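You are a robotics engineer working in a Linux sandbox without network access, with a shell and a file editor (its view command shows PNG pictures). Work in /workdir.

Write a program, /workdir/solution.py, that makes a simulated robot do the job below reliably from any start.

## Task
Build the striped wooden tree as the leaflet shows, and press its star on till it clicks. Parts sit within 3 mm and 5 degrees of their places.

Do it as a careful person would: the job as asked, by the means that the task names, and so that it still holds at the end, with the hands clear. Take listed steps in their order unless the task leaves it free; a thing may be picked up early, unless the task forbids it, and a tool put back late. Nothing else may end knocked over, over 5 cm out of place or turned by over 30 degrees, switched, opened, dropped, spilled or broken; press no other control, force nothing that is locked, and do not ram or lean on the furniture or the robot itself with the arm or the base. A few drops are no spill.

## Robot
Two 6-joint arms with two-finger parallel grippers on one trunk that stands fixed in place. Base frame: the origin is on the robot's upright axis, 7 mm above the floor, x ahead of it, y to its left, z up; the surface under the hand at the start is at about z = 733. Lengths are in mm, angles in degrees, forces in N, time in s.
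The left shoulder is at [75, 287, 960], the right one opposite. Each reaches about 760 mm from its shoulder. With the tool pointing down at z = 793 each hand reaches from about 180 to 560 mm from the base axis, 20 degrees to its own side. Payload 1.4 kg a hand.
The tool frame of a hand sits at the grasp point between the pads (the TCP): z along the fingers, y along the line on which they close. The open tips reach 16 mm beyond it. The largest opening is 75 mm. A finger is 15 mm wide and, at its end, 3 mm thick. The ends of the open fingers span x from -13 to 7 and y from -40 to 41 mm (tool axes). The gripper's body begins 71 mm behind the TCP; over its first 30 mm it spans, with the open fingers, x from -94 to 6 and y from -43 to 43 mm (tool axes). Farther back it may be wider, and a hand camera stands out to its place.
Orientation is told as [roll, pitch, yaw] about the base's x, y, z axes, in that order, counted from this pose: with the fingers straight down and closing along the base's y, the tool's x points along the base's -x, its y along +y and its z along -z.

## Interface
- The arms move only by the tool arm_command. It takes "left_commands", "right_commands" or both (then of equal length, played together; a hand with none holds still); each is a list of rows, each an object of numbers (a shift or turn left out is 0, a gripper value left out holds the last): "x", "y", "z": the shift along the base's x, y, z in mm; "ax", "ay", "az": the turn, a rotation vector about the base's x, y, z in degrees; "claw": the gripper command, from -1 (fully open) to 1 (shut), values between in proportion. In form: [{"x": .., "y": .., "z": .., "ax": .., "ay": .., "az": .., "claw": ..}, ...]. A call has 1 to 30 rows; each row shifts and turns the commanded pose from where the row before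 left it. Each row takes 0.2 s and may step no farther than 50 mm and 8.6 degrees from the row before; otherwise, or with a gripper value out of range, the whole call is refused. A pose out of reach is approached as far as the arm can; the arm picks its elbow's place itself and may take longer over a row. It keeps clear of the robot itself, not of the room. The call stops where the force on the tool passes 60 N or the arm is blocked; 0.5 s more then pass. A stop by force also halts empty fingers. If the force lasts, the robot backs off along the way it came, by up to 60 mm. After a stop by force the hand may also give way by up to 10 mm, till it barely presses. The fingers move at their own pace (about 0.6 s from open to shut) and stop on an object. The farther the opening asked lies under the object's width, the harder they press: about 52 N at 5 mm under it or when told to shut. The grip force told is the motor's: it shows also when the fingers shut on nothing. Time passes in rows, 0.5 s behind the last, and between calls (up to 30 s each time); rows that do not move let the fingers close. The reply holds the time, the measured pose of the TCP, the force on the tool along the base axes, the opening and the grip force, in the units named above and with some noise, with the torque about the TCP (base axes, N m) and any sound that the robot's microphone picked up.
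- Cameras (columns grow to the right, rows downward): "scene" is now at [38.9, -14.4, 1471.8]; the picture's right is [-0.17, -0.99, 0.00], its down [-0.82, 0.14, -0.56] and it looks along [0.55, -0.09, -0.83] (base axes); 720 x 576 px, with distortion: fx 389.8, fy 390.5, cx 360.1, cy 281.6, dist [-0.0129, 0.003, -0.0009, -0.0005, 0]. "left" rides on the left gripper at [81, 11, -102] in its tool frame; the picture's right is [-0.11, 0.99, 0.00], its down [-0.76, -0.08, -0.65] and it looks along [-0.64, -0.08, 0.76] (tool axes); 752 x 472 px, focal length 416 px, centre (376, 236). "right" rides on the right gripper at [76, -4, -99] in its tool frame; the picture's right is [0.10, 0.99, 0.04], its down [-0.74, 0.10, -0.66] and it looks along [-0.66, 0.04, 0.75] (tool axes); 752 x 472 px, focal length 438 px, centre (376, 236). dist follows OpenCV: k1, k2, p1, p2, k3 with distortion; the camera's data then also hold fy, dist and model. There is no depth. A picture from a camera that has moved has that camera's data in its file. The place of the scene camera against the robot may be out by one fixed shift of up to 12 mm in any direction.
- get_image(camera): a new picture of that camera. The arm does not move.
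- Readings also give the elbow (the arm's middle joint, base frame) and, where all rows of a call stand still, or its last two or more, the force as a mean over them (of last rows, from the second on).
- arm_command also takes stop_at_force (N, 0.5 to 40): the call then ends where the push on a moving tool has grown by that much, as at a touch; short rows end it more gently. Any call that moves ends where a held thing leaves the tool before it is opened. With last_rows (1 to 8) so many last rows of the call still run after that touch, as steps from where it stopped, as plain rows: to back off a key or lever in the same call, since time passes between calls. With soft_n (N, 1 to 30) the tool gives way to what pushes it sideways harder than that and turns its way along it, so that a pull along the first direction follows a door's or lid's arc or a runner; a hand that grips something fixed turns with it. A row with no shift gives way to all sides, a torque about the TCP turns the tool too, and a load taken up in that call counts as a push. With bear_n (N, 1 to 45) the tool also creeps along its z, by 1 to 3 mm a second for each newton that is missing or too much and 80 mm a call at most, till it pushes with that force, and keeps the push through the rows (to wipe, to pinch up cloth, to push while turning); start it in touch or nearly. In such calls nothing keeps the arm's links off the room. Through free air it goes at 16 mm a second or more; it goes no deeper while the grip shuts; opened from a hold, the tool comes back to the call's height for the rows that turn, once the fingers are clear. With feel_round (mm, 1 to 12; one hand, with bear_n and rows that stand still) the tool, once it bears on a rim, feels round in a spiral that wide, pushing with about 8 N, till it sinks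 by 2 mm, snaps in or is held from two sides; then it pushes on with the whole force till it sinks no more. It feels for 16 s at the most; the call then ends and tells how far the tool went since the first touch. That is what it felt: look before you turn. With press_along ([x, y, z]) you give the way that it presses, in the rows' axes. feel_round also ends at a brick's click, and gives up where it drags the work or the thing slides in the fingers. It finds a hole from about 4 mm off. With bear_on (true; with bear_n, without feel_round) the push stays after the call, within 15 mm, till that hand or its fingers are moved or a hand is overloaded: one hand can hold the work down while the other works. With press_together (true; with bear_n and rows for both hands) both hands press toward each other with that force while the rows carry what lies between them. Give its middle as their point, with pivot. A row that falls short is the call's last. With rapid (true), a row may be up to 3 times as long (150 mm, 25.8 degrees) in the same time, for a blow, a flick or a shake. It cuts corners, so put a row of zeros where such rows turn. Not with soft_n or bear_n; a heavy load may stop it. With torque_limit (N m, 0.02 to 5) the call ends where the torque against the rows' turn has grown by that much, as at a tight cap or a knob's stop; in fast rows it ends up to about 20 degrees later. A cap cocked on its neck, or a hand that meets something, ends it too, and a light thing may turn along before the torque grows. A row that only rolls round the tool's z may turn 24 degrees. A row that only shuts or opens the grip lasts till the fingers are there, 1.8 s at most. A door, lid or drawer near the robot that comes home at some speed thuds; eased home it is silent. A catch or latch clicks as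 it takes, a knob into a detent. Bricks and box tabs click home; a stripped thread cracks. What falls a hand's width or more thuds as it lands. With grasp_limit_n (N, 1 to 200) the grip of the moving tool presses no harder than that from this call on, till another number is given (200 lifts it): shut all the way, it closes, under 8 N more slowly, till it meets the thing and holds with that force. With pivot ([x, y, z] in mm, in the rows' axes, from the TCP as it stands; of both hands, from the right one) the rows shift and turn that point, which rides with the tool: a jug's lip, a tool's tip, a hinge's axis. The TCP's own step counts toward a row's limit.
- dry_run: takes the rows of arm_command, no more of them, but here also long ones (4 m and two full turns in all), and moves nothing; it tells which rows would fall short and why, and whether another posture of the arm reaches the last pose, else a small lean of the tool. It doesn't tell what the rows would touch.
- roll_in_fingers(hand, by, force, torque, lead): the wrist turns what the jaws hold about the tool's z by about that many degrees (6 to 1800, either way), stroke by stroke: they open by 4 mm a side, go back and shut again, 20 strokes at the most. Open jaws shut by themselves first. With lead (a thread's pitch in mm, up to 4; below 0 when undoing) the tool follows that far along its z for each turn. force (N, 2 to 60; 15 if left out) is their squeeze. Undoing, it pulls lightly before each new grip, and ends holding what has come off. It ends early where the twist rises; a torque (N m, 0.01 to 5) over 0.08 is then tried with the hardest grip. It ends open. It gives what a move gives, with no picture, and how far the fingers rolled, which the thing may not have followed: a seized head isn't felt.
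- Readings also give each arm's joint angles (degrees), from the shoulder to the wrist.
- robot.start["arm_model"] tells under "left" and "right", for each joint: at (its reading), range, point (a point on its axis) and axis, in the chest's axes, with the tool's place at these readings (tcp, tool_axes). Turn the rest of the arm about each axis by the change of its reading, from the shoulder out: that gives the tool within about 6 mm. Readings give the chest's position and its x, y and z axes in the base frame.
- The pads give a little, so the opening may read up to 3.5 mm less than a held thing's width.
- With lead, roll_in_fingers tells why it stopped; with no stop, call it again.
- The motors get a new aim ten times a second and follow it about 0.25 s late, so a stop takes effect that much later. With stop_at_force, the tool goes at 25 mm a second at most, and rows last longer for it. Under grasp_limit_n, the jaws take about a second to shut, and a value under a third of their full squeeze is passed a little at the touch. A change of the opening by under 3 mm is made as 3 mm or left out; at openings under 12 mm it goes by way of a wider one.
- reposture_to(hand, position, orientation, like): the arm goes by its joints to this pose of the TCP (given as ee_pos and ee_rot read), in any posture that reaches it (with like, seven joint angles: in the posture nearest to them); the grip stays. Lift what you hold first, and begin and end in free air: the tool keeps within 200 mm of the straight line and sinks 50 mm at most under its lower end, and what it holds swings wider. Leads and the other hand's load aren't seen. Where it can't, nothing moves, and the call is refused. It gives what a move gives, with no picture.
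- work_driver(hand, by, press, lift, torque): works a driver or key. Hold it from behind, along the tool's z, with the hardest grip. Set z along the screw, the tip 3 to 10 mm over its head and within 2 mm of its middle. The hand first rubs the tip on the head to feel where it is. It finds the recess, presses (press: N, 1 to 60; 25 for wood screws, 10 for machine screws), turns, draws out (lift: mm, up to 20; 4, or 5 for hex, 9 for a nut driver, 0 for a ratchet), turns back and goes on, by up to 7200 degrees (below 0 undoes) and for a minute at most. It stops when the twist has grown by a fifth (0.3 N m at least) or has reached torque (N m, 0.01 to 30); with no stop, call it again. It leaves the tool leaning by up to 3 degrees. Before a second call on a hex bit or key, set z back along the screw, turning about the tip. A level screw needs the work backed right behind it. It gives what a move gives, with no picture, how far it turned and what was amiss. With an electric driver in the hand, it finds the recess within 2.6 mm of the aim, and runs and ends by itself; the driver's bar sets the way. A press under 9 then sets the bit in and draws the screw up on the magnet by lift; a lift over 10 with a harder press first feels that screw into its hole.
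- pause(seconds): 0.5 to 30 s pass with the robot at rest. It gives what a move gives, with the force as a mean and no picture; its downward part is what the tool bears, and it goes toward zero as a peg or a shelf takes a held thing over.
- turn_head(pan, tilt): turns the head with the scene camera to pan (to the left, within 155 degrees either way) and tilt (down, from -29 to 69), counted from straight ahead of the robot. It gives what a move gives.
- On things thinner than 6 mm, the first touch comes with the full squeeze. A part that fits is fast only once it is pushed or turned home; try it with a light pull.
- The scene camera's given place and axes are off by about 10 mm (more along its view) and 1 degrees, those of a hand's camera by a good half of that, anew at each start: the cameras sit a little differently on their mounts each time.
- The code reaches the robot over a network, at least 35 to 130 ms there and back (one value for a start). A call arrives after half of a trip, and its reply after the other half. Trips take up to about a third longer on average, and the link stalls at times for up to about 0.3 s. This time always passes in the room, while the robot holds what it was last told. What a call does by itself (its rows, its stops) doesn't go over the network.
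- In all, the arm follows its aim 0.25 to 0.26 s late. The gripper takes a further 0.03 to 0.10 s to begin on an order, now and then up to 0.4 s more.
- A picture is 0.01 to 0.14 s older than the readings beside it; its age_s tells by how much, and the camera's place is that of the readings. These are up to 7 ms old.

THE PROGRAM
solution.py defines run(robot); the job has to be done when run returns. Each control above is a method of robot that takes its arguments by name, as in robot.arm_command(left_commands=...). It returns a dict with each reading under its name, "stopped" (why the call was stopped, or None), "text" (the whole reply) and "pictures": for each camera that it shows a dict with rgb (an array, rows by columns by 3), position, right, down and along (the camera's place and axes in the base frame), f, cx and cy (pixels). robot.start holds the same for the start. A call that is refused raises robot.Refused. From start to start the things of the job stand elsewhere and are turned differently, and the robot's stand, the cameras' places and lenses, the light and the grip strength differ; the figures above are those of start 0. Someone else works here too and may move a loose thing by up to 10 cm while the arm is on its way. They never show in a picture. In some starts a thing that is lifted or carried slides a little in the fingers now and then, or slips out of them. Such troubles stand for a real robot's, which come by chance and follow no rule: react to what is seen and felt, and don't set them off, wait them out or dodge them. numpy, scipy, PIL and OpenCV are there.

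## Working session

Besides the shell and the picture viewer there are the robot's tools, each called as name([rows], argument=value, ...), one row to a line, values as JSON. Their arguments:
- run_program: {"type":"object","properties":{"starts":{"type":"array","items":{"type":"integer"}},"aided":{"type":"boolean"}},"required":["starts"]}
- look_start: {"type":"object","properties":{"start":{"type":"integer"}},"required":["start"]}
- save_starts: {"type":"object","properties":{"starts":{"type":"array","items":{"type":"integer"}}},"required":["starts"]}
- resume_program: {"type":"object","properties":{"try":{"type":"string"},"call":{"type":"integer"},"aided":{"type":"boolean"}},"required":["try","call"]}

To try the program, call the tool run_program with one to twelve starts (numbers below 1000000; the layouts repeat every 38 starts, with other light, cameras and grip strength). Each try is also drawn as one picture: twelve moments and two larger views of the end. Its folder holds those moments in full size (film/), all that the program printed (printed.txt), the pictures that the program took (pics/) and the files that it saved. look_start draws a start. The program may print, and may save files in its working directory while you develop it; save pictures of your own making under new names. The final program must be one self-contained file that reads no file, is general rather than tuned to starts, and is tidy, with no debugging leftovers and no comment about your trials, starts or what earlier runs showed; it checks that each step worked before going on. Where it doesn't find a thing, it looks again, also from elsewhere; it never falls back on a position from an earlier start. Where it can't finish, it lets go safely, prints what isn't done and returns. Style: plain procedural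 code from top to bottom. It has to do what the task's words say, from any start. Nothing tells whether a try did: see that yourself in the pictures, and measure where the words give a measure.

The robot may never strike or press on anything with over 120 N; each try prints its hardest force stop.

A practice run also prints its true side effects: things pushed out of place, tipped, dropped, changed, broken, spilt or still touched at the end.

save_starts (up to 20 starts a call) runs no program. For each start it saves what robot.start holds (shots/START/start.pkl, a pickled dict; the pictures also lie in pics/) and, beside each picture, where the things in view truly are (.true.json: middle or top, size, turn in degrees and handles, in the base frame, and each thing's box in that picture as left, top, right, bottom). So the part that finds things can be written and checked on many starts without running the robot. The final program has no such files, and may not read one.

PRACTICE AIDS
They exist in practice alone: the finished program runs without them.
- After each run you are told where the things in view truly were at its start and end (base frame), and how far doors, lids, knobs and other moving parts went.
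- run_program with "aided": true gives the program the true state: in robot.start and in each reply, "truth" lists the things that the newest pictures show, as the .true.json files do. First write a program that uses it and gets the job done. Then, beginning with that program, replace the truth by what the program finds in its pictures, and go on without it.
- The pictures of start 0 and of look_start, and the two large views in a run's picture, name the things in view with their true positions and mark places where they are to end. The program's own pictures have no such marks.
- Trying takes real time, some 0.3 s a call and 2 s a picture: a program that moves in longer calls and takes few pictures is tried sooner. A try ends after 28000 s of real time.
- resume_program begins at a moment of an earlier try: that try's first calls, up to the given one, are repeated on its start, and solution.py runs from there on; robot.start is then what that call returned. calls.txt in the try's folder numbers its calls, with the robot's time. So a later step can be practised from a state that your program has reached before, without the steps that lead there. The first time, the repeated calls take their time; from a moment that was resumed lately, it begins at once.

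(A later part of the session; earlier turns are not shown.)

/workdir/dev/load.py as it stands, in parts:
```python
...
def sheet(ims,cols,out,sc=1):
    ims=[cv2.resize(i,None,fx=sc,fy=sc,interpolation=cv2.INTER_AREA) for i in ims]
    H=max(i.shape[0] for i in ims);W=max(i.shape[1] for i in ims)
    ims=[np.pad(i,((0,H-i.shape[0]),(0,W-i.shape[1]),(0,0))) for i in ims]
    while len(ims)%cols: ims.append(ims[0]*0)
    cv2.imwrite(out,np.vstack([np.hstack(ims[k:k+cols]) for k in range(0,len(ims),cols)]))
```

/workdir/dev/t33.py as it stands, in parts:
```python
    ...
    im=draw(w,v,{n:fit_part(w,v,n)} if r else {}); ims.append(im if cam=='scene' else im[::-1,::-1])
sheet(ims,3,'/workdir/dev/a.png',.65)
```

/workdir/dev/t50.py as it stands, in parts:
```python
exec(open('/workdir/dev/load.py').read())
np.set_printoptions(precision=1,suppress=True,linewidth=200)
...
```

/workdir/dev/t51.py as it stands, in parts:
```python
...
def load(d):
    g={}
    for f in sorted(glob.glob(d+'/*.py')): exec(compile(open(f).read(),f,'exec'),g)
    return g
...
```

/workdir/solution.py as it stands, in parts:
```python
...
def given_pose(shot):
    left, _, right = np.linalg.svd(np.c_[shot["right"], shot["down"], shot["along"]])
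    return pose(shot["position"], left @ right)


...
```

run_program(starts=[396,397,398,399,400,401,402,403,404,405,406,428])

```text
start 396: the program ran to its end; ended at 1055 s after 567 calls; force stops 0; side effects: none; picture: runs/053_start396/film.png
truly, at the start (base frame, mm): tree foot middle [518.0, -79.0, 844.0], turned -92.0 degrees; tree trunk middle [418.0, -96.0, 756.0], turned -30.0 degrees; green tree slat middle [611.0, -134.0, 752.0], turned -85.0 degrees; red tree slat middle [460.0, 186.0, 752.0], turned -101.0 degrees; teal tree slat middle [345.0, -138.0, 752.0], turned -56.0 degrees; orange tree slat middle [376.0, 126.0, 752.0], turned -56.0 degrees; cream tree slat middle [571.0, 217.0, 752.0], turned 121.0 degrees; purple tree slat middle [427.0, -380.0, 752.0], turned 120.0 degrees; blue tree slat middle [339.0, 42.0, 752.0], turned 125.0 degrees; pink tree slat middle [372.0, -235.0, 752.0], turned 26.0 degrees; tree star middle [407.0, -183.0, 776.0], turned -84.0 degrees; tree parts board middle [476.0, -75.0, 745.0], turned -83.0 degrees
truly, at the end (base frame, mm): tree foot middle [494.0, 1.0, 844.0], turned -178.0 degrees; tree trunk middle [494.0, 1.0, 780.0], turned 2.0 degrees; green tree slat middle [494.0, 1.0, 801.0], turned -178.0 degrees; red tree slat middle [494.0, 1.0, 818.0], turned -178.0 degrees; teal tree slat middle [494.0, 1.0, 836.0], turned 2.0 degrees; orange tree slat middle [494.0, 1.0, 853.0], turned 2.0 degrees; cream tree slat middle [494.0, 1.0, 871.0], turned -177.0 degrees; purple tree slat middle [494.0, 1.0, 889.0], turned -178.0 degrees; blue tree slat middle [494.0, 1.0, 906.0], turned -178.0 degrees; pink tree slat middle [494.0, 1.0, 924.0], turned 2.0 degrees; tree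 star middle [494.0, 1.0, 967.0], turned -178.0 degrees; painted t-shirt middle [571.0, 511.0, 769.0], its own corners (two of the hem, then the upper outer ends) [[649.0, 527.0, 739.0], [578.0, 509.0, 739.0], [509.0, 602.0, 739.0], [636.0, 443.0, 739.0]], the middle of its top edge [485.0, 522.0, 743.0], 20% lying open
Trying again: stopped in row 6 (left hand): the held thing left the tool
Trying again: stopped in row 14 (left hand): the held thing left the tool
The tree is built and its star has clicked on.

start 397: the program ran to its end; ended at 965 s after 542 calls; force stops 0; side effects: none; picture: runs/053_start397/film.png
truly, at the start (base frame, mm): tree foot middle [513.0, 48.0, 838.0], turned 23.0 degrees; tree trunk middle [370.0, 102.0, 754.0], turned 77.0 degrees; green tree slat middle [445.0, 291.0, 750.0], turned 31.0 degrees; red tree slat middle [633.0, -230.0, 749.0], turned 18.0 degrees; teal tree slat middle [483.0, -95.0, 750.0], turned 7.0 degrees; orange tree slat middle [298.0, 45.0, 750.0], turned -102.0 degrees; cream tree slat middle [242.0, 279.0, 750.0], turned 71.0 degrees; purple tree slat middle [519.0, -259.0, 750.0], turned -83.0 degrees; blue tree slat middle [309.0, 231.0, 750.0], turned 28.0 degrees; pink tree slat middle [317.0, -154.0, 750.0], turned -134.0 degrees; tree star middle [356.0, -52.0, 773.0], turned 97.0 degrees; tree parts board middle [424.0, 36.0, 743.0], turned -80.0 degrees; tree leaflet middle [720.0, 177.0, 869.0], turned -84.0 degrees; painted t-shirt middle [493.0, 631.0, 768.0], its own corners (two of the hem, then the upper outer ends) [[570.0, 651.0, 738.0], [501.0, 629.0, 738.0], [427.0, 719.0, 737.0], [562.0, 566.0, 737.0]], the middle of its top edge [407.0, 637.0, 741.0],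 20% lying open
truly, at the end (base frame, mm): tree foot middle [395.0, 28.0, 838.0], turned 0.0 degrees; tree trunk middle [395.0, 29.0, 776.0], turned 180.0 degrees; green tree slat middle [395.0, 29.0, 797.0], turned 180.0 degrees; red tree slat middle [395.0, 28.0, 813.0], turned 0.0 degrees; teal tree slat middle [395.0, 29.0, 830.0], turned 0.0 degrees; orange tree slat middle [395.0, 29.0, 847.0], turned 180.0 degrees; cream tree slat middle [395.0, 28.0, 863.0], turned 1.0 degrees; purple tree slat middle [395.0, 28.0, 880.0], turned 0.0 degrees; blue tree slat middle [395.0, 28.0, 897.0], turned -1.0 degrees; pink tree slat middle [395.0, 28.0, 914.0], turned -180.0 degrees; tree star middle [395.0, 28.0, 955.0], turned 0.0 degrees; painted t-shirt middle [493.0, 631.0, 768.0], its own corners (two of the hem, then the upper outer ends) [[570.0, 651.0, 738.0], [501.0, 629.0, 738.0], [427.0, 719.0, 737.0], [562.0, 566.0, 737.0]], the middle of its top edge [407.0, 637.0, 741.0], 20% lying open
Trying again: the trunk part lies elsewhere than was thought
Trying again: stopped in row 6 (left hand): the held thing left the tool
Trying again: the star part did not go onto the post
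The tree is built and its star has clicked on.

start 398: the program ran to its end; ended at 785 s after 442 calls; force stops 0; side effects: none; picture: runs/053_start398/film.png
truly, at the start (base frame, mm): tree foot middle [407.0, -42.0, 844.0], turned -154.0 degrees; tree trunk middle [289.0, -32.0, 759.0], turned -93.0 degrees; green tree slat middle [420.0, 139.0, 755.0], turned -134.0 degrees; red tree slat middle [383.0, -384.0, 755.0], turned -97.0 degrees; teal tree slat middle [303.0, -383.0, 755.0], turned 92.0 degrees; orange tree slat middle [279.0, 163.0, 755.0], turned 81.0 degrees; cream tree slat middle [539.0, 153.0, 754.0], turned -144.0 degrees; purple tree slat middle [240.0, -296.0, 755.0], turned -100.0 degrees; blue tree slat middle [203.0, -78.0, 749.0], turned -94.0 degrees; pink tree slat middle [363.0, -251.0, 755.0], turned 165.0 degrees; tree star middle [276.0, -204.0, 778.0], turned 85.0 degrees; tree parts board middle [363.0, -116.0, 748.0], turned -95.0 degrees; tree leaflet middle [645.0, -240.0, 874.0], turned -102.0 degrees; painted t-shirt middle [590.0, 438.0, 773.0], its own corners (two of the hem, then the upper outer ends) [[669.0, 437.0, 742.0], [597.0, 434.0, 742.0], [549.0, 540.0, 742.0], [639.0, 357.0, 742.0]], the middle of its top edge [508.0, 467.0, 746.0], 20% lying open
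truly, at the end (base frame, mm): tree foot middle [407.0, -43.0, 844.0], turned -154.0 degrees; tree trunk middle [407.0, -43.0, 781.0], turned -155.0 degrees; green tree slat middle [407.0, -42.0, 802.0], turned -154.0 degrees; red tree slat middle [407.0, -43.0, 819.0], turned 26.0 degrees; teal tree slat middle [407.0, -42.0, 836.0], turned -154.0 degrees; orange tree slat middle [407.0, -42.0, 853.0], turned 26.0 degrees; cream tree slat middle [407.0, -42.0, 870.0], turned -155.0 degrees; purple tree slat middle [407.0, -42.0, 887.0], turned -154.0 degrees; blue tree slat middle [407.0, -42.0, 904.0], turned -155.0 degrees; pink tree slat middle [407.0, -43.0, 920.0], turned -154.0 degrees; tree star middle [407.0, -43.0, 962.0], turned 26.0 degrees
The tree is built and its star has clicked on.

start 399: the program ran to its end; ended at 844 s after 469 calls; force stops 0; side effects: none; picture: runs/053_start399/film.png
truly, at the start (base frame, mm): tree foot middle [474.0, 109.0, 835.0], turned 18.0 degrees; tree trunk middle [306.0, 147.0, 749.0], turned -24.0 degrees; green tree slat middle [522.0, -269.0, 745.0], turned -178.0 degrees; red tree slat middle [356.0, 300.0, 745.0], turned 116.0 degrees; teal tree slat middle [484.0, -115.0, 745.0], turned -42.0 degrees; orange tree slat middle [294.0, 31.0, 745.0], turned 70.0 degrees; cream tree slat middle [475.0, 288.0, 745.0], turned 99.0 degrees; purple tree slat middle [318.0, -187.0, 745.0], turned -128.0 degrees; blue tree slat middle [319.0, 269.0, 745.0], turned -53.0 degrees; pink tree slat middle [547.0, -9.0, 745.0], turned 33.0 degrees; tree star middle [352.0, -89.0, 769.0], turned 110.0 degrees; tree parts board middle [405.0, 46.0, 738.0], turned -76.0 degrees
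truly, at the end (base frame, mm): tree foot middle [472.0, 111.0, 835.0], turned 20.0 degrees; green tree slat middle [472.0, 111.0, 793.0], turned -160.0 degrees; red tree slat middle [472.0, 111.0, 810.0], turned -160.0 degrees; teal tree slat middle [472.0, 111.0, 827.0], turned 20.0 degrees; orange tree slat middle [472.0, 111.0, 844.0], turned -160.0 degrees; cream tree slat middle [472.0, 111.0, 861.0], turned -160.0 degrees; purple tree slat middle [472.0, 111.0, 878.0], turned -160.0 degrees; blue tree slat middle [472.0, 111.0, 896.0], turned 20.0 degrees; pink tree slat middle [472.0, 111.0, 913.0], turned -160.0 degrees; tree star middle [472.0, 111.0, 955.0], turned -160.0 degrees; painted t-shirt middle [446.0, 644.0, 763.0], its own corners (two of the hem, then the upper outer ends) [[522.0, 667.0, 732.0], [454.0, 642.0, 732.0], [375.0, 728.0, 732.0], [518.0, 582.0, 732.0]], the middle of its top edge [359.0, 646.0, 736.0], 20% lying open
Trying again: the orange part lies elsewhere than was thought
Trying again: the pink part is not where it was
Trying again: stopped in row 8 (left hand): the held thing left the tool
The tree is built and its star has clicked on.

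start 400: the program ran to its end; ended at 971 s after 572 calls; force stops 0; side effects: none; picture: runs/053_start400/film.png
truly, at the start (base frame, mm): tree foot middle [525.0, 46.0, 844.0], turned -71.0 degrees; tree trunk middle [374.0, -3.0, 756.0], turned 8.0 degrees; green tree slat middle [387.0, -146.0, 752.0], turned 123.0 degrees; red tree slat middle [325.0, 179.0, 752.0], turned 130.0 degrees; teal tree slat middle [673.0, -58.0, 752.0], turned -166.0 degrees; orange tree slat middle [209.0, 121.0, 752.0], turned -74.0 degrees; cream tree slat middle [458.0, 248.0, 746.0], turned 126.0 degrees; purple tree slat middle [622.0, -230.0, 752.0], turned -47.0 degrees; blue tree slat middle [293.0, 141.0, 752.0], turned 131.0 degrees; pink tree slat middle [714.0, -150.0, 752.0], turned -28.0 degrees; tree star middle [459.0, -165.0, 776.0], turned -55.0 degrees; tree parts board middle [465.0, -36.0, 744.0], turned -52.0 degrees; painted t-shirt middle [276.0, 521.0, 769.0], its own corners (two of the hem, then the upper outer ends) [[336.0, 573.0, 739.0], [284.0, 522.0, 738.0], [177.0, 568.0, 738.0], [367.0, 493.0, 738.0]], the middle of its top edge [196.0, 487.0, 742.0], 20% lying open
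truly, at the end (base frame, mm): tree foot middle [494.0, 40.0, 844.0], turned -2.0 degrees; green tree slat middle [494.0, 40.0, 801.0], turned 176.0 degrees; red tree slat middle [494.0, 40.0, 818.0], turned 176.0 degrees; teal tree slat middle [494.0, 40.0, 836.0], turned 176.0 degrees; orange tree slat middle [494.0, 40.0, 853.0], turned 178.0 degrees; cream tree slat middle [494.0, 40.0, 871.0], turned 178.0 degrees; purple tree slat middle [494.0, 40.0, 889.0], turned -3.0 degrees; blue tree slat middle [494.0, 40.0, 906.0], turned 178.0 degrees; pink tree slat middle [493.0, 40.0, 924.0], turned -3.0 degrees; tree star middle [494.0, 40.0, 968.0], turned -2.0 degrees; painted t-shirt middle [276.0, 521.0, 769.0], its own corners (two of the hem, then the upper outer ends) [[336.0, 573.0, 739.0], [284.0, 522.0, 738.0], [177.0, 568.0, 738.0], [367.0, 493.0, 738.0]], the middle of its top edge [196.0, 487.0, 742.0], 20% lying open
Trying again: the green part does not show in its place
Trying again: the cream part is not where it was
Trying again: the cream part did not go onto the post
Trying again: the cream part did not go onto the post
Trying again: the right arm can't reach that far
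The tree is built and its star has clicked on.

start 401: the program ran to its end; ended at 890 s after 529 calls; force stops 0; side effects: none; picture: runs/053_start401/film.png
truly, at the start (base frame, mm): tree foot middle [580.0, -1.0, 849.0], turned -37.0 degrees; tree trunk middle [376.0, 33.0, 763.0], turned 12.0 degrees; green tree slat middle [457.0, 190.0, 759.0], turned 16.0 degrees; red tree slat middle [331.0, -69.0, 759.0], turned -70.0 degrees; teal tree slat middle [610.0, -290.0, 757.0], turned 77.0 degrees; orange tree slat middle [317.0, 121.0, 759.0], turned 100.0 degrees; cream tree slat middle [369.0, 345.0, 759.0], turned 121.0 degrees; purple tree slat middle [456.0, -189.0, 759.0], turned 179.0 degrees; blue tree slat middle [333.0, 272.0, 759.0], turned 154.0 degrees; pink tree slat middle [466.0, -253.0, 759.0], turned -34.0 degrees; tree star middle [388.0, -87.0, 782.0], turned 92.0 degrees; tree parts board middle [460.0, 18.0, 752.0], turned -92.0 degrees
truly, at the end (base frame, mm): tree foot middle [478.0, 6.0, 849.0], turned 0.0 degrees; green tree slat middle [478.0, 5.0, 806.0], turned 0.0 degrees; red tree slat middle [478.0, 6.0, 823.0], turned 0.0 degrees; teal tree slat middle [478.0, 6.0, 841.0], turned 0.0 degrees; orange tree slat middle [478.0, 5.0, 858.0], turned -180.0 degrees; cream tree slat middle [478.0, 6.0, 875.0], turned -180.0 degrees; purple tree slat middle [478.0, 6.0, 892.0], turned 180.0 degrees; blue tree slat middle [478.0, 5.0, 909.0], turned 180.0 degrees; pink tree slat middle [478.0, 6.0, 926.0], turned 0.0 degrees; tree star middle [478.0, 6.0, 969.0], turned 179.0 degrees
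The tree is built and its star has clicked on.

start 402: the program ran to its end; ended at 888 s after 495 calls; force stops 0; side effects: none; picture: runs/053_start402/film.png
truly, at the start (base frame, mm): tree foot middle [507.0, 58.0, 857.0], turned -13.0 degrees; tree trunk middle [375.0, 15.0, 768.0], turned 3.0 degrees; green tree slat middle [384.0, -374.0, 764.0], turned 155.0 degrees; red tree slat middle [454.0, -225.0, 764.0], turned -36.0 degrees; teal tree slat middle [464.0, 205.0, 764.0], turned -83.0 degrees; orange tree slat middle [288.0, 255.0, 764.0], turned 161.0 degrees; cream tree slat middle [415.0, 253.0, 764.0], turned 83.0 degrees; purple tree slat middle [308.0, -188.0, 764.0], turned -80.0 degrees; blue tree slat middle [289.0, 65.0, 764.0], turned 113.0 degrees; pink tree slat middle [398.0, -133.0, 764.0], turned 55.0 degrees; tree star middle [314.0, -82.0, 788.0], turned 92.0 degrees; tree parts board middle [400.0, -20.0, 757.0], turned -98.0 degrees; tree leaflet middle [684.0, -30.0, 882.0], turned -101.0 degrees
truly, at the end (base frame, mm): tree foot middle [472.0, -3.0, 857.0], turned -3.0 degrees; green tree slat middle [472.0, -3.0, 813.0], turned 177.0 degrees; red tree slat middle [472.0, -3.0, 830.0], turned -3.0 degrees; teal tree slat middle [472.0, -3.0, 848.0], turned -3.0 degrees; orange tree slat middle [472.0, -3.0, 866.0], turned 177.0 degrees; cream tree slat middle [472.0, -3.0, 883.0], turned -3.0 degrees; purple tree slat middle [472.0, -2.0, 901.0], turned 177.0 degrees; blue tree slat middle [472.0, -3.0, 919.0], turned 177.0 degrees; pink tree slat middle [472.0, -3.0, 936.0], turned -3.0 degrees; tree star middle [472.0, -3.0, 980.0], turned 177.0 degrees
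Trying again: stopped in row 7 (left hand): the held thing left the tool
The tree is built and its star has clicked on.

start 403: the program ran to its end; ended at 809 s after 462 calls; force stops 0; side effects: none; picture: runs/053_start403/film.png
truly, at the start (base frame, mm): tree foot middle [593.0, -29.0, 850.0], turned -82.0 degrees; tree trunk middle [405.0, -40.0, 761.0], turned -116.0 degrees; green tree slat middle [503.0, 227.0, 757.0], turned 104.0 degrees; red tree slat middle [571.0, -162.0, 757.0], turned -44.0 degrees; teal tree slat middle [495.0, -364.0, 757.0], turned -127.0 degrees; orange tree slat middle [364.0, 40.0, 757.0], turned -120.0 degrees; cream tree slat middle [586.0, 174.0, 757.0], turned -87.0 degrees; purple tree slat middle [327.0, -260.0, 757.0], turned 89.0 degrees; blue tree slat middle [440.0, 168.0, 757.0], turned -31.0 degrees; pink tree slat middle [622.0, -292.0, 756.0], turned 150.0 degrees; tree star middle [386.0, -142.0, 782.0], turned 88.0 degrees; tree parts board middle [474.0, -47.0, 750.0], turned -92.0 degrees
truly, at the end (base frame, mm): tree foot middle [497.0, 22.0, 850.0], turned -155.0 degrees; tree trunk middle [497.0, 22.0, 785.0], turned -155.0 degrees; green tree slat middle [497.0, 22.0, 806.0], turned -155.0 degrees; red tree slat middle [497.0, 22.0, 824.0], turned 25.0 degrees; teal tree slat middle [497.0, 22.0, 842.0], turned -155.0 degrees; orange tree slat middle [497.0, 22.0, 859.0], turned -155.0 degrees; cream tree slat middle [497.0, 22.0, 877.0], turned 26.0 degrees; purple tree slat middle [497.0, 22.0, 895.0], turned 25.0 degrees; blue tree slat middle [497.0, 22.0, 912.0], turned 25.0 degrees; pink tree slat middle [497.0, 22.0, 930.0], turned -155.0 degrees; tree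 star middle [497.0, 22.0, 974.0], turned 24.0 degrees
The tree is built and its star has clicked on.

start 404: the program ran to its end; ended at 829 s after 446 calls; force stops 0; side effects: none; picture: runs/053_start404/film.png
truly, at the start (base frame, mm): tree foot middle [443.0, -124.0, 848.0], turned -60.0 degrees; tree trunk middle [312.0, -45.0, 762.0], turned 26.0 degrees; green tree slat middle [322.0, -208.0, 758.0], turned -94.0 degrees; red tree slat middle [417.0, -364.0, 758.0], turned 59.0 degrees; teal tree slat middle [462.0, 120.0, 758.0], turned 78.0 degrees; orange tree slat middle [252.0, 21.0, 758.0], turned -140.0 degrees; cream tree slat middle [556.0, 86.0, 752.0], turned -98.0 degrees; purple tree slat middle [235.0, -275.0, 758.0], turned -75.0 degrees; blue tree slat middle [240.0, -64.0, 758.0], turned -178.0 degrees; pink tree slat middle [220.0, -396.0, 758.0], turned -100.0 degrees; tree star middle [284.0, -194.0, 781.0], turned 85.0 degrees; tree parts board middle [374.0, -106.0, 751.0], turned -95.0 degrees; tree leaflet middle [698.0, -74.0, 876.0], turned -87.0 degrees
truly, at the end (base frame, mm): tree foot middle [439.0, -83.0, 848.0], turned -36.0 degrees; tree trunk middle [439.0, -83.0, 785.0], turned 144.0 degrees; green tree slat middle [439.0, -83.0, 806.0], turned -36.0 degrees; red tree slat middle [439.0, -83.0, 823.0], turned -36.0 degrees; teal tree slat middle [439.0, -83.0, 840.0], turned 144.0 degrees; orange tree slat middle [439.0, -83.0, 857.0], turned -36.0 degrees; cream tree slat middle [439.0, -83.0, 874.0], turned 144.0 degrees; purple tree slat middle [439.0, -83.0, 892.0], turned 144.0 degrees; blue tree slat middle [439.0, -83.0, 909.0], turned -36.0 degrees; pink tree slat middle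 [439.0, -83.0, 926.0], turned -36.0 degrees; tree star middle [439.0, -83.0, 968.0], turned -36.0 degrees
Trying again: the right arm can't reach that far
The tree is built and its star has clicked on.

start 405: the program ran to its end; ended at 736 s after 413 calls; force stops 0; side effects: none; picture: runs/053_start405/film.png
truly, at the start (base frame, mm): tree foot middle [331.0, 46.0, 857.0], turned 80.0 degrees; tree trunk middle [421.0, -18.0, 768.0], turned -114.0 degrees; green tree slat middle [489.0, 249.0, 764.0], turned 74.0 degrees; red tree slat middle [297.0, -106.0, 764.0], turned 79.0 degrees; teal tree slat middle [535.0, -288.0, 764.0], turned 104.0 degrees; orange tree slat middle [380.0, 338.0, 764.0], turned -134.0 degrees; cream tree slat middle [409.0, 168.0, 764.0], turned -106.0 degrees; purple tree slat middle [465.0, -332.0, 764.0], turned -163.0 degrees; blue tree slat middle [578.0, 196.0, 764.0], turned 121.0 degrees; pink tree slat middle [543.0, -154.0, 764.0], turned 117.0 degrees; tree star middle [353.0, -94.0, 788.0], turned 80.0 degrees; tree parts board middle [435.0, -7.0, 756.0], turned -97.0 degrees
truly, at the end (base frame, mm): tree foot middle [331.0, 46.0, 857.0], turned 79.0 degrees; tree trunk middle [331.0, 46.0, 791.0], turned -101.0 degrees; green tree slat middle [331.0, 46.0, 813.0], turned 79.0 degrees; red tree slat middle [331.0, 46.0, 831.0], turned 79.0 degrees; teal tree slat middle [331.0, 46.0, 849.0], turned -101.0 degrees; orange tree slat middle [331.0, 46.0, 867.0], turned 79.0 degrees; cream tree slat middle [331.0, 46.0, 884.0], turned -100.0 degrees; purple tree slat middle [331.0, 46.0, 902.0], turned -101.0 degrees; blue tree slat middle [331.0, 46.0, 920.0], turned 80.0 degrees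; pink tree slat middle [331.0, 46.0, 938.0], turned -101.0 degrees; tree star middle [331.0, 46.0, 982.0], turned 79.0 degrees
The tree is built and its star has clicked on.

start 406: the program ran to its end; ended at 1232 s after 803 calls; force stops 0; side effects: none; picture: runs/053_start406/film.png
truly, at the start (base frame, mm): tree foot middle [554.0, -137.0, 842.0], turned -122.0 degrees; tree trunk middle [391.0, -50.0, 756.0], turned -72.0 degrees; green tree slat middle [514.0, 262.0, 747.0], turned -128.0 degrees; red tree slat middle [262.0, -240.0, 753.0], turned -128.0 degrees; teal tree slat middle [389.0, -293.0, 753.0], turned -44.0 degrees; orange tree slat middle [629.0, 115.0, 753.0], turned 29.0 degrees; cream tree slat middle [448.0, -210.0, 753.0], turned 6.0 degrees; purple tree slat middle [297.0, -381.0, 753.0], turned -147.0 degrees; blue tree slat middle [421.0, 77.0, 753.0], turned -91.0 degrees; pink tree slat middle [352.0, -175.0, 753.0], turned -58.0 degrees; tree star middle [323.0, -125.0, 776.0], turned 53.0 degrees; tree parts board middle [444.0, -99.0, 746.0], turned -127.0 degrees; tree leaflet middle [676.0, -297.0, 871.0], turned -134.0 degrees; stamper parts board middle [495.0, -138.0, 586.0], turned 53.0 degrees
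truly, at the end (base frame, mm): tree foot middle [521.0, -91.0, 842.0], turned 143.0 degrees; tree trunk middle [521.0, -90.0, 779.0], turned -37.0 degrees; green tree slat middle [521.0, -90.0, 800.0], turned 143.0 degrees; red tree slat middle [521.0, -90.0, 816.0], turned -36.0 degrees; teal tree slat middle [521.0, -90.0, 833.0], turned -37.0 degrees; orange tree slat middle [521.0, -90.0, 850.0], turned -37.0 degrees; cream tree slat middle [521.0, -90.0, 867.0], turned -37.0 degrees; purple tree slat middle [521.0, -91.0, 884.0], turned -37.0 degrees; blue tree slat middle [521.0, -91.0, 901.0], turned -37.0 degrees; pink tree slat middle [521.0, -90.0, 918.0], turned -37.0 degrees; tree star middle [521.0, -91.0, 960.0], turned -38.0 degrees
Trying again: the blue part did not go onto the post
Trying again: the blue part did not go onto the post
Trying again: the blue part does not come in line with the post
Trying again: stopped in row 9 (left hand): the held thing left the tool
Trying again: stopped in row 15 (right hand): the held thing left the tool
The tree is built and its star has clicked on.

start 428: the program ran to its end; ended at 873 s after 503 calls; force stops 0; side effects: none; picture: runs/053_start428/film.png
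truly, at the start (base frame, mm): tree foot middle [246.0, -31.0, 841.0], turned -7.0 degrees; tree trunk middle [312.0, 43.0, 753.0], turned 167.0 degrees; green tree slat middle [407.0, 200.0, 749.0], turned 95.0 degrees; red tree slat middle [211.0, -372.0, 749.0], turned -88.0 degrees; teal tree slat middle [465.0, -305.0, 749.0], turned 141.0 degrees; orange tree slat middle [229.0, 90.0, 749.0], turned 72.0 degrees; cream tree slat middle [458.0, 116.0, 749.0], turned -121.0 degrees; purple tree slat middle [486.0, -237.0, 749.0], turned 46.0 degrees; blue tree slat middle [250.0, 219.0, 749.0], turned -108.0 degrees; pink tree slat middle [285.0, -255.0, 749.0], turned -106.0 degrees; tree star middle [279.0, -147.0, 773.0], turned 86.0 degrees; tree parts board middle [352.0, -65.0, 741.0], turned -93.0 degrees; tree leaflet middle [661.0, 2.0, 867.0], turned -96.0 degrees
truly, at the end (base frame, mm): tree foot middle [246.0, -29.0, 841.0], turned -8.0 degrees; tree trunk middle [246.0, -29.0, 776.0], turned 172.0 degrees; green tree slat middle [246.0, -29.0, 797.0], turned 172.0 degrees; red tree slat middle [246.0, -29.0, 815.0], turned -8.0 degrees; teal tree slat middle [246.0, -29.0, 832.0], turned 172.0 degrees; orange tree slat middle [246.0, -29.0, 850.0], turned -8.0 degrees; cream tree slat middle [246.0, -29.0, 867.0], turned -8.0 degrees; purple tree slat middle [246.0, -29.0, 885.0], turned -8.0 degrees; blue tree slat middle [246.0, -30.0, 902.0], turned -8.0 degrees; pink tree slat middle [246.0, -29.0, 920.0], turned 172.0 degrees; tree star middle [246.0, -29.0, 963.0], turned -7.0 degrees; painted t-shirt middle [568.0, 494.0, 766.0], its own corners (two of the hem, then the upper outer ends) [[647.0, 494.0, 736.0], [575.0, 490.0, 735.0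], [525.0, 595.0, 735.0], [618.0, 414.0, 735.0]], the middle of its top edge [486.0, 521.0, 739.0], 20% lying open
Trying again: the cream part lies elsewhere than was thought
Trying again: the cream part does not come in line with the post
The tree is built and its star has clicked on.
```

```bash
cd /workdir && cmp solution.py /tmp/final_053.py && python - <<'EOF'
exec(open('/workdir/dev/load.py').read())
END={396:(494,1,844),397:(395,28,838),398:(407,-43,844),399:(472,111,835),400:(494,40,844),401:(478,6,849),402:(472,-3,857),403:(497,22,850),404:(439,-83,848),405:(331,46,857),406:(521,-91,842),428:(246,-29,841)}
ims=[];strips=[]
for s,p in END.items():
    d=f'runs/053_start{s}/pics/'
    pics=sorted(glob.glob(d+'*.png'),key=lambda q:int(os.path.basename(q).split('_')[0]))
    im=cv2.imread(pics[-1])[::-1,::-1].copy();cv2.putText(im,str(s),(5,40),0,1.4,(0,255,255),3);ims.append(im)
    row=[]
    for q in [q for q in pics if 'scene' in q][2:]:
        j=json.load(open(q[:-3]+'json'));v=np.array(p)-[0,0,30]-np.array(j['position'])
        u=[int(j['cx']+j['f']*(v@j['right'])/(v@j['along'])),int(j['cy']+j['f']*(v@j['down'])/(v@j['along']))]
        row.append(np.pad(cv2.imread(q)[u[1]-55:u[1]+55,u[0]-39:u[0]+39],((0,2),(0,2),(0,0))))
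    print(s,len(row));row=row[:24]
    strips+=row+[row[0]*0]*(24-len(row))
sheet(ims,4,'dev/a.png',.55);sheet(strips,24,'dev/b.png')
EOF
```

```text
396 20
397 18
398 12
399 18
400 17
401 12
402 14
403 11
404 12
405 11
406 21
428 15
```

View /workdir/dev/a.png

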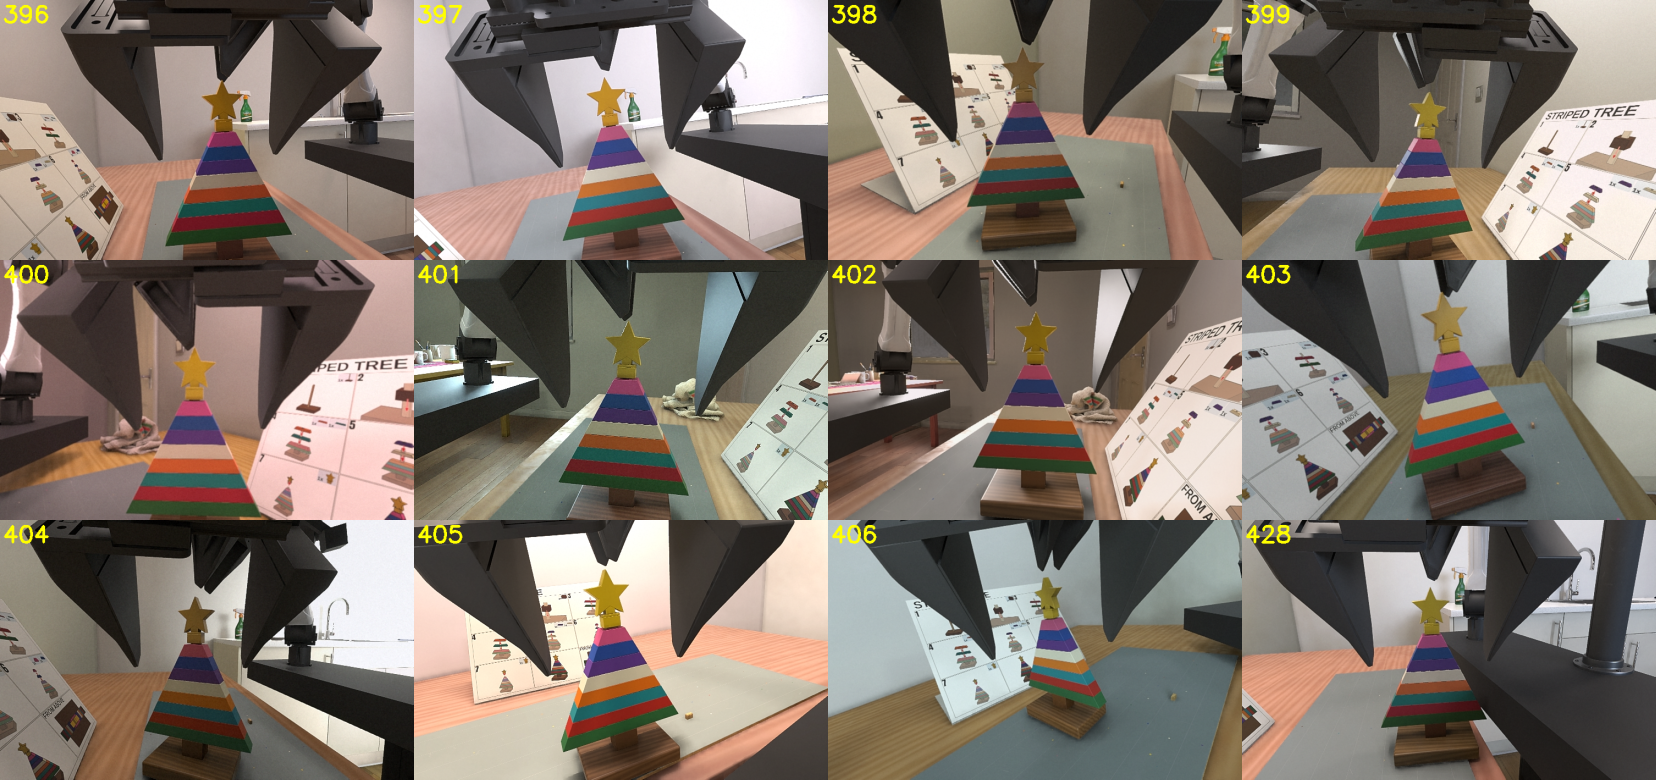

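View /workdir/dev/b.png

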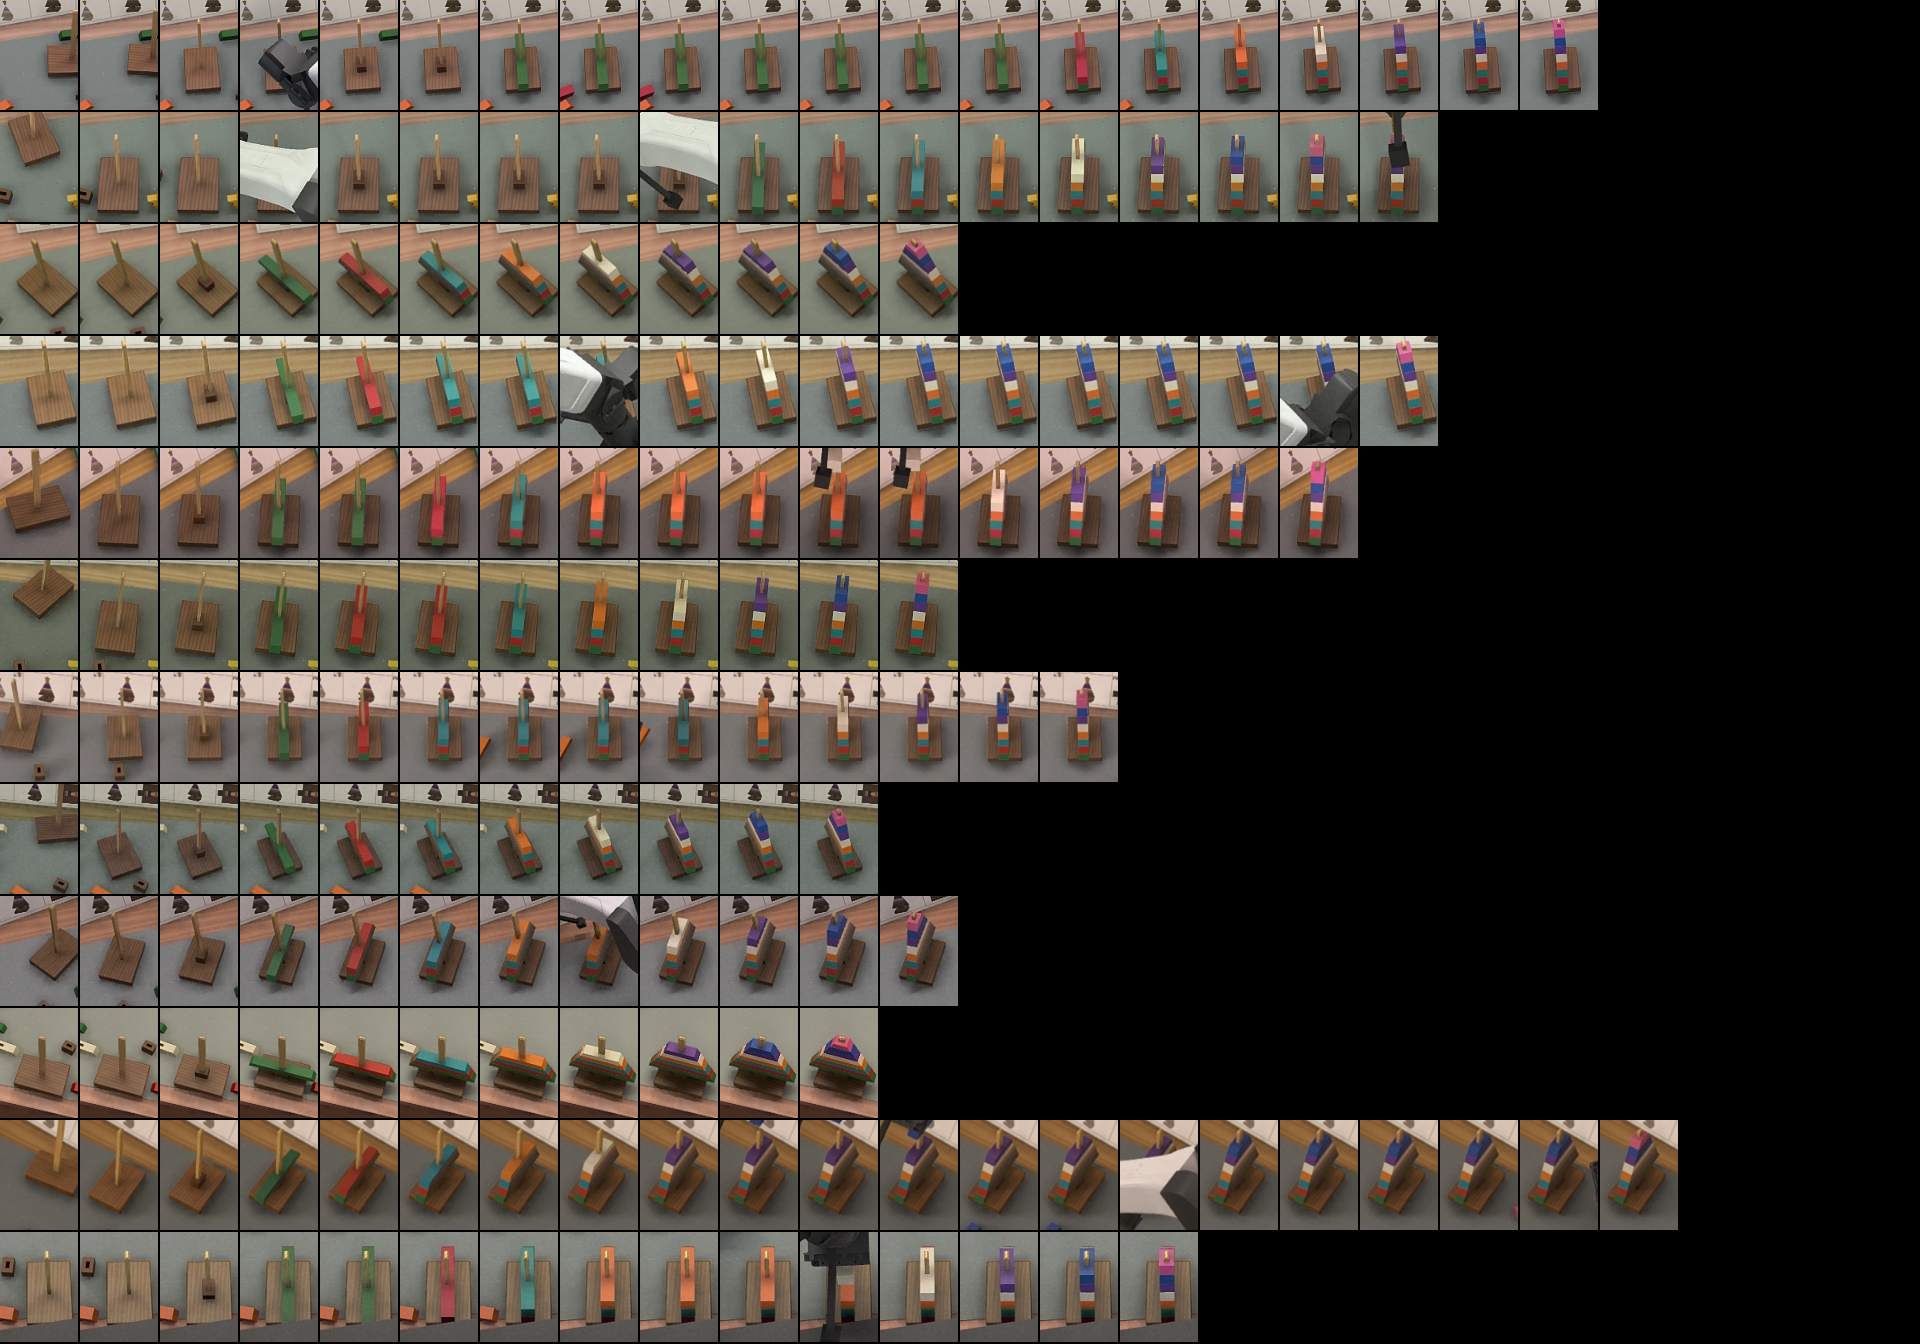

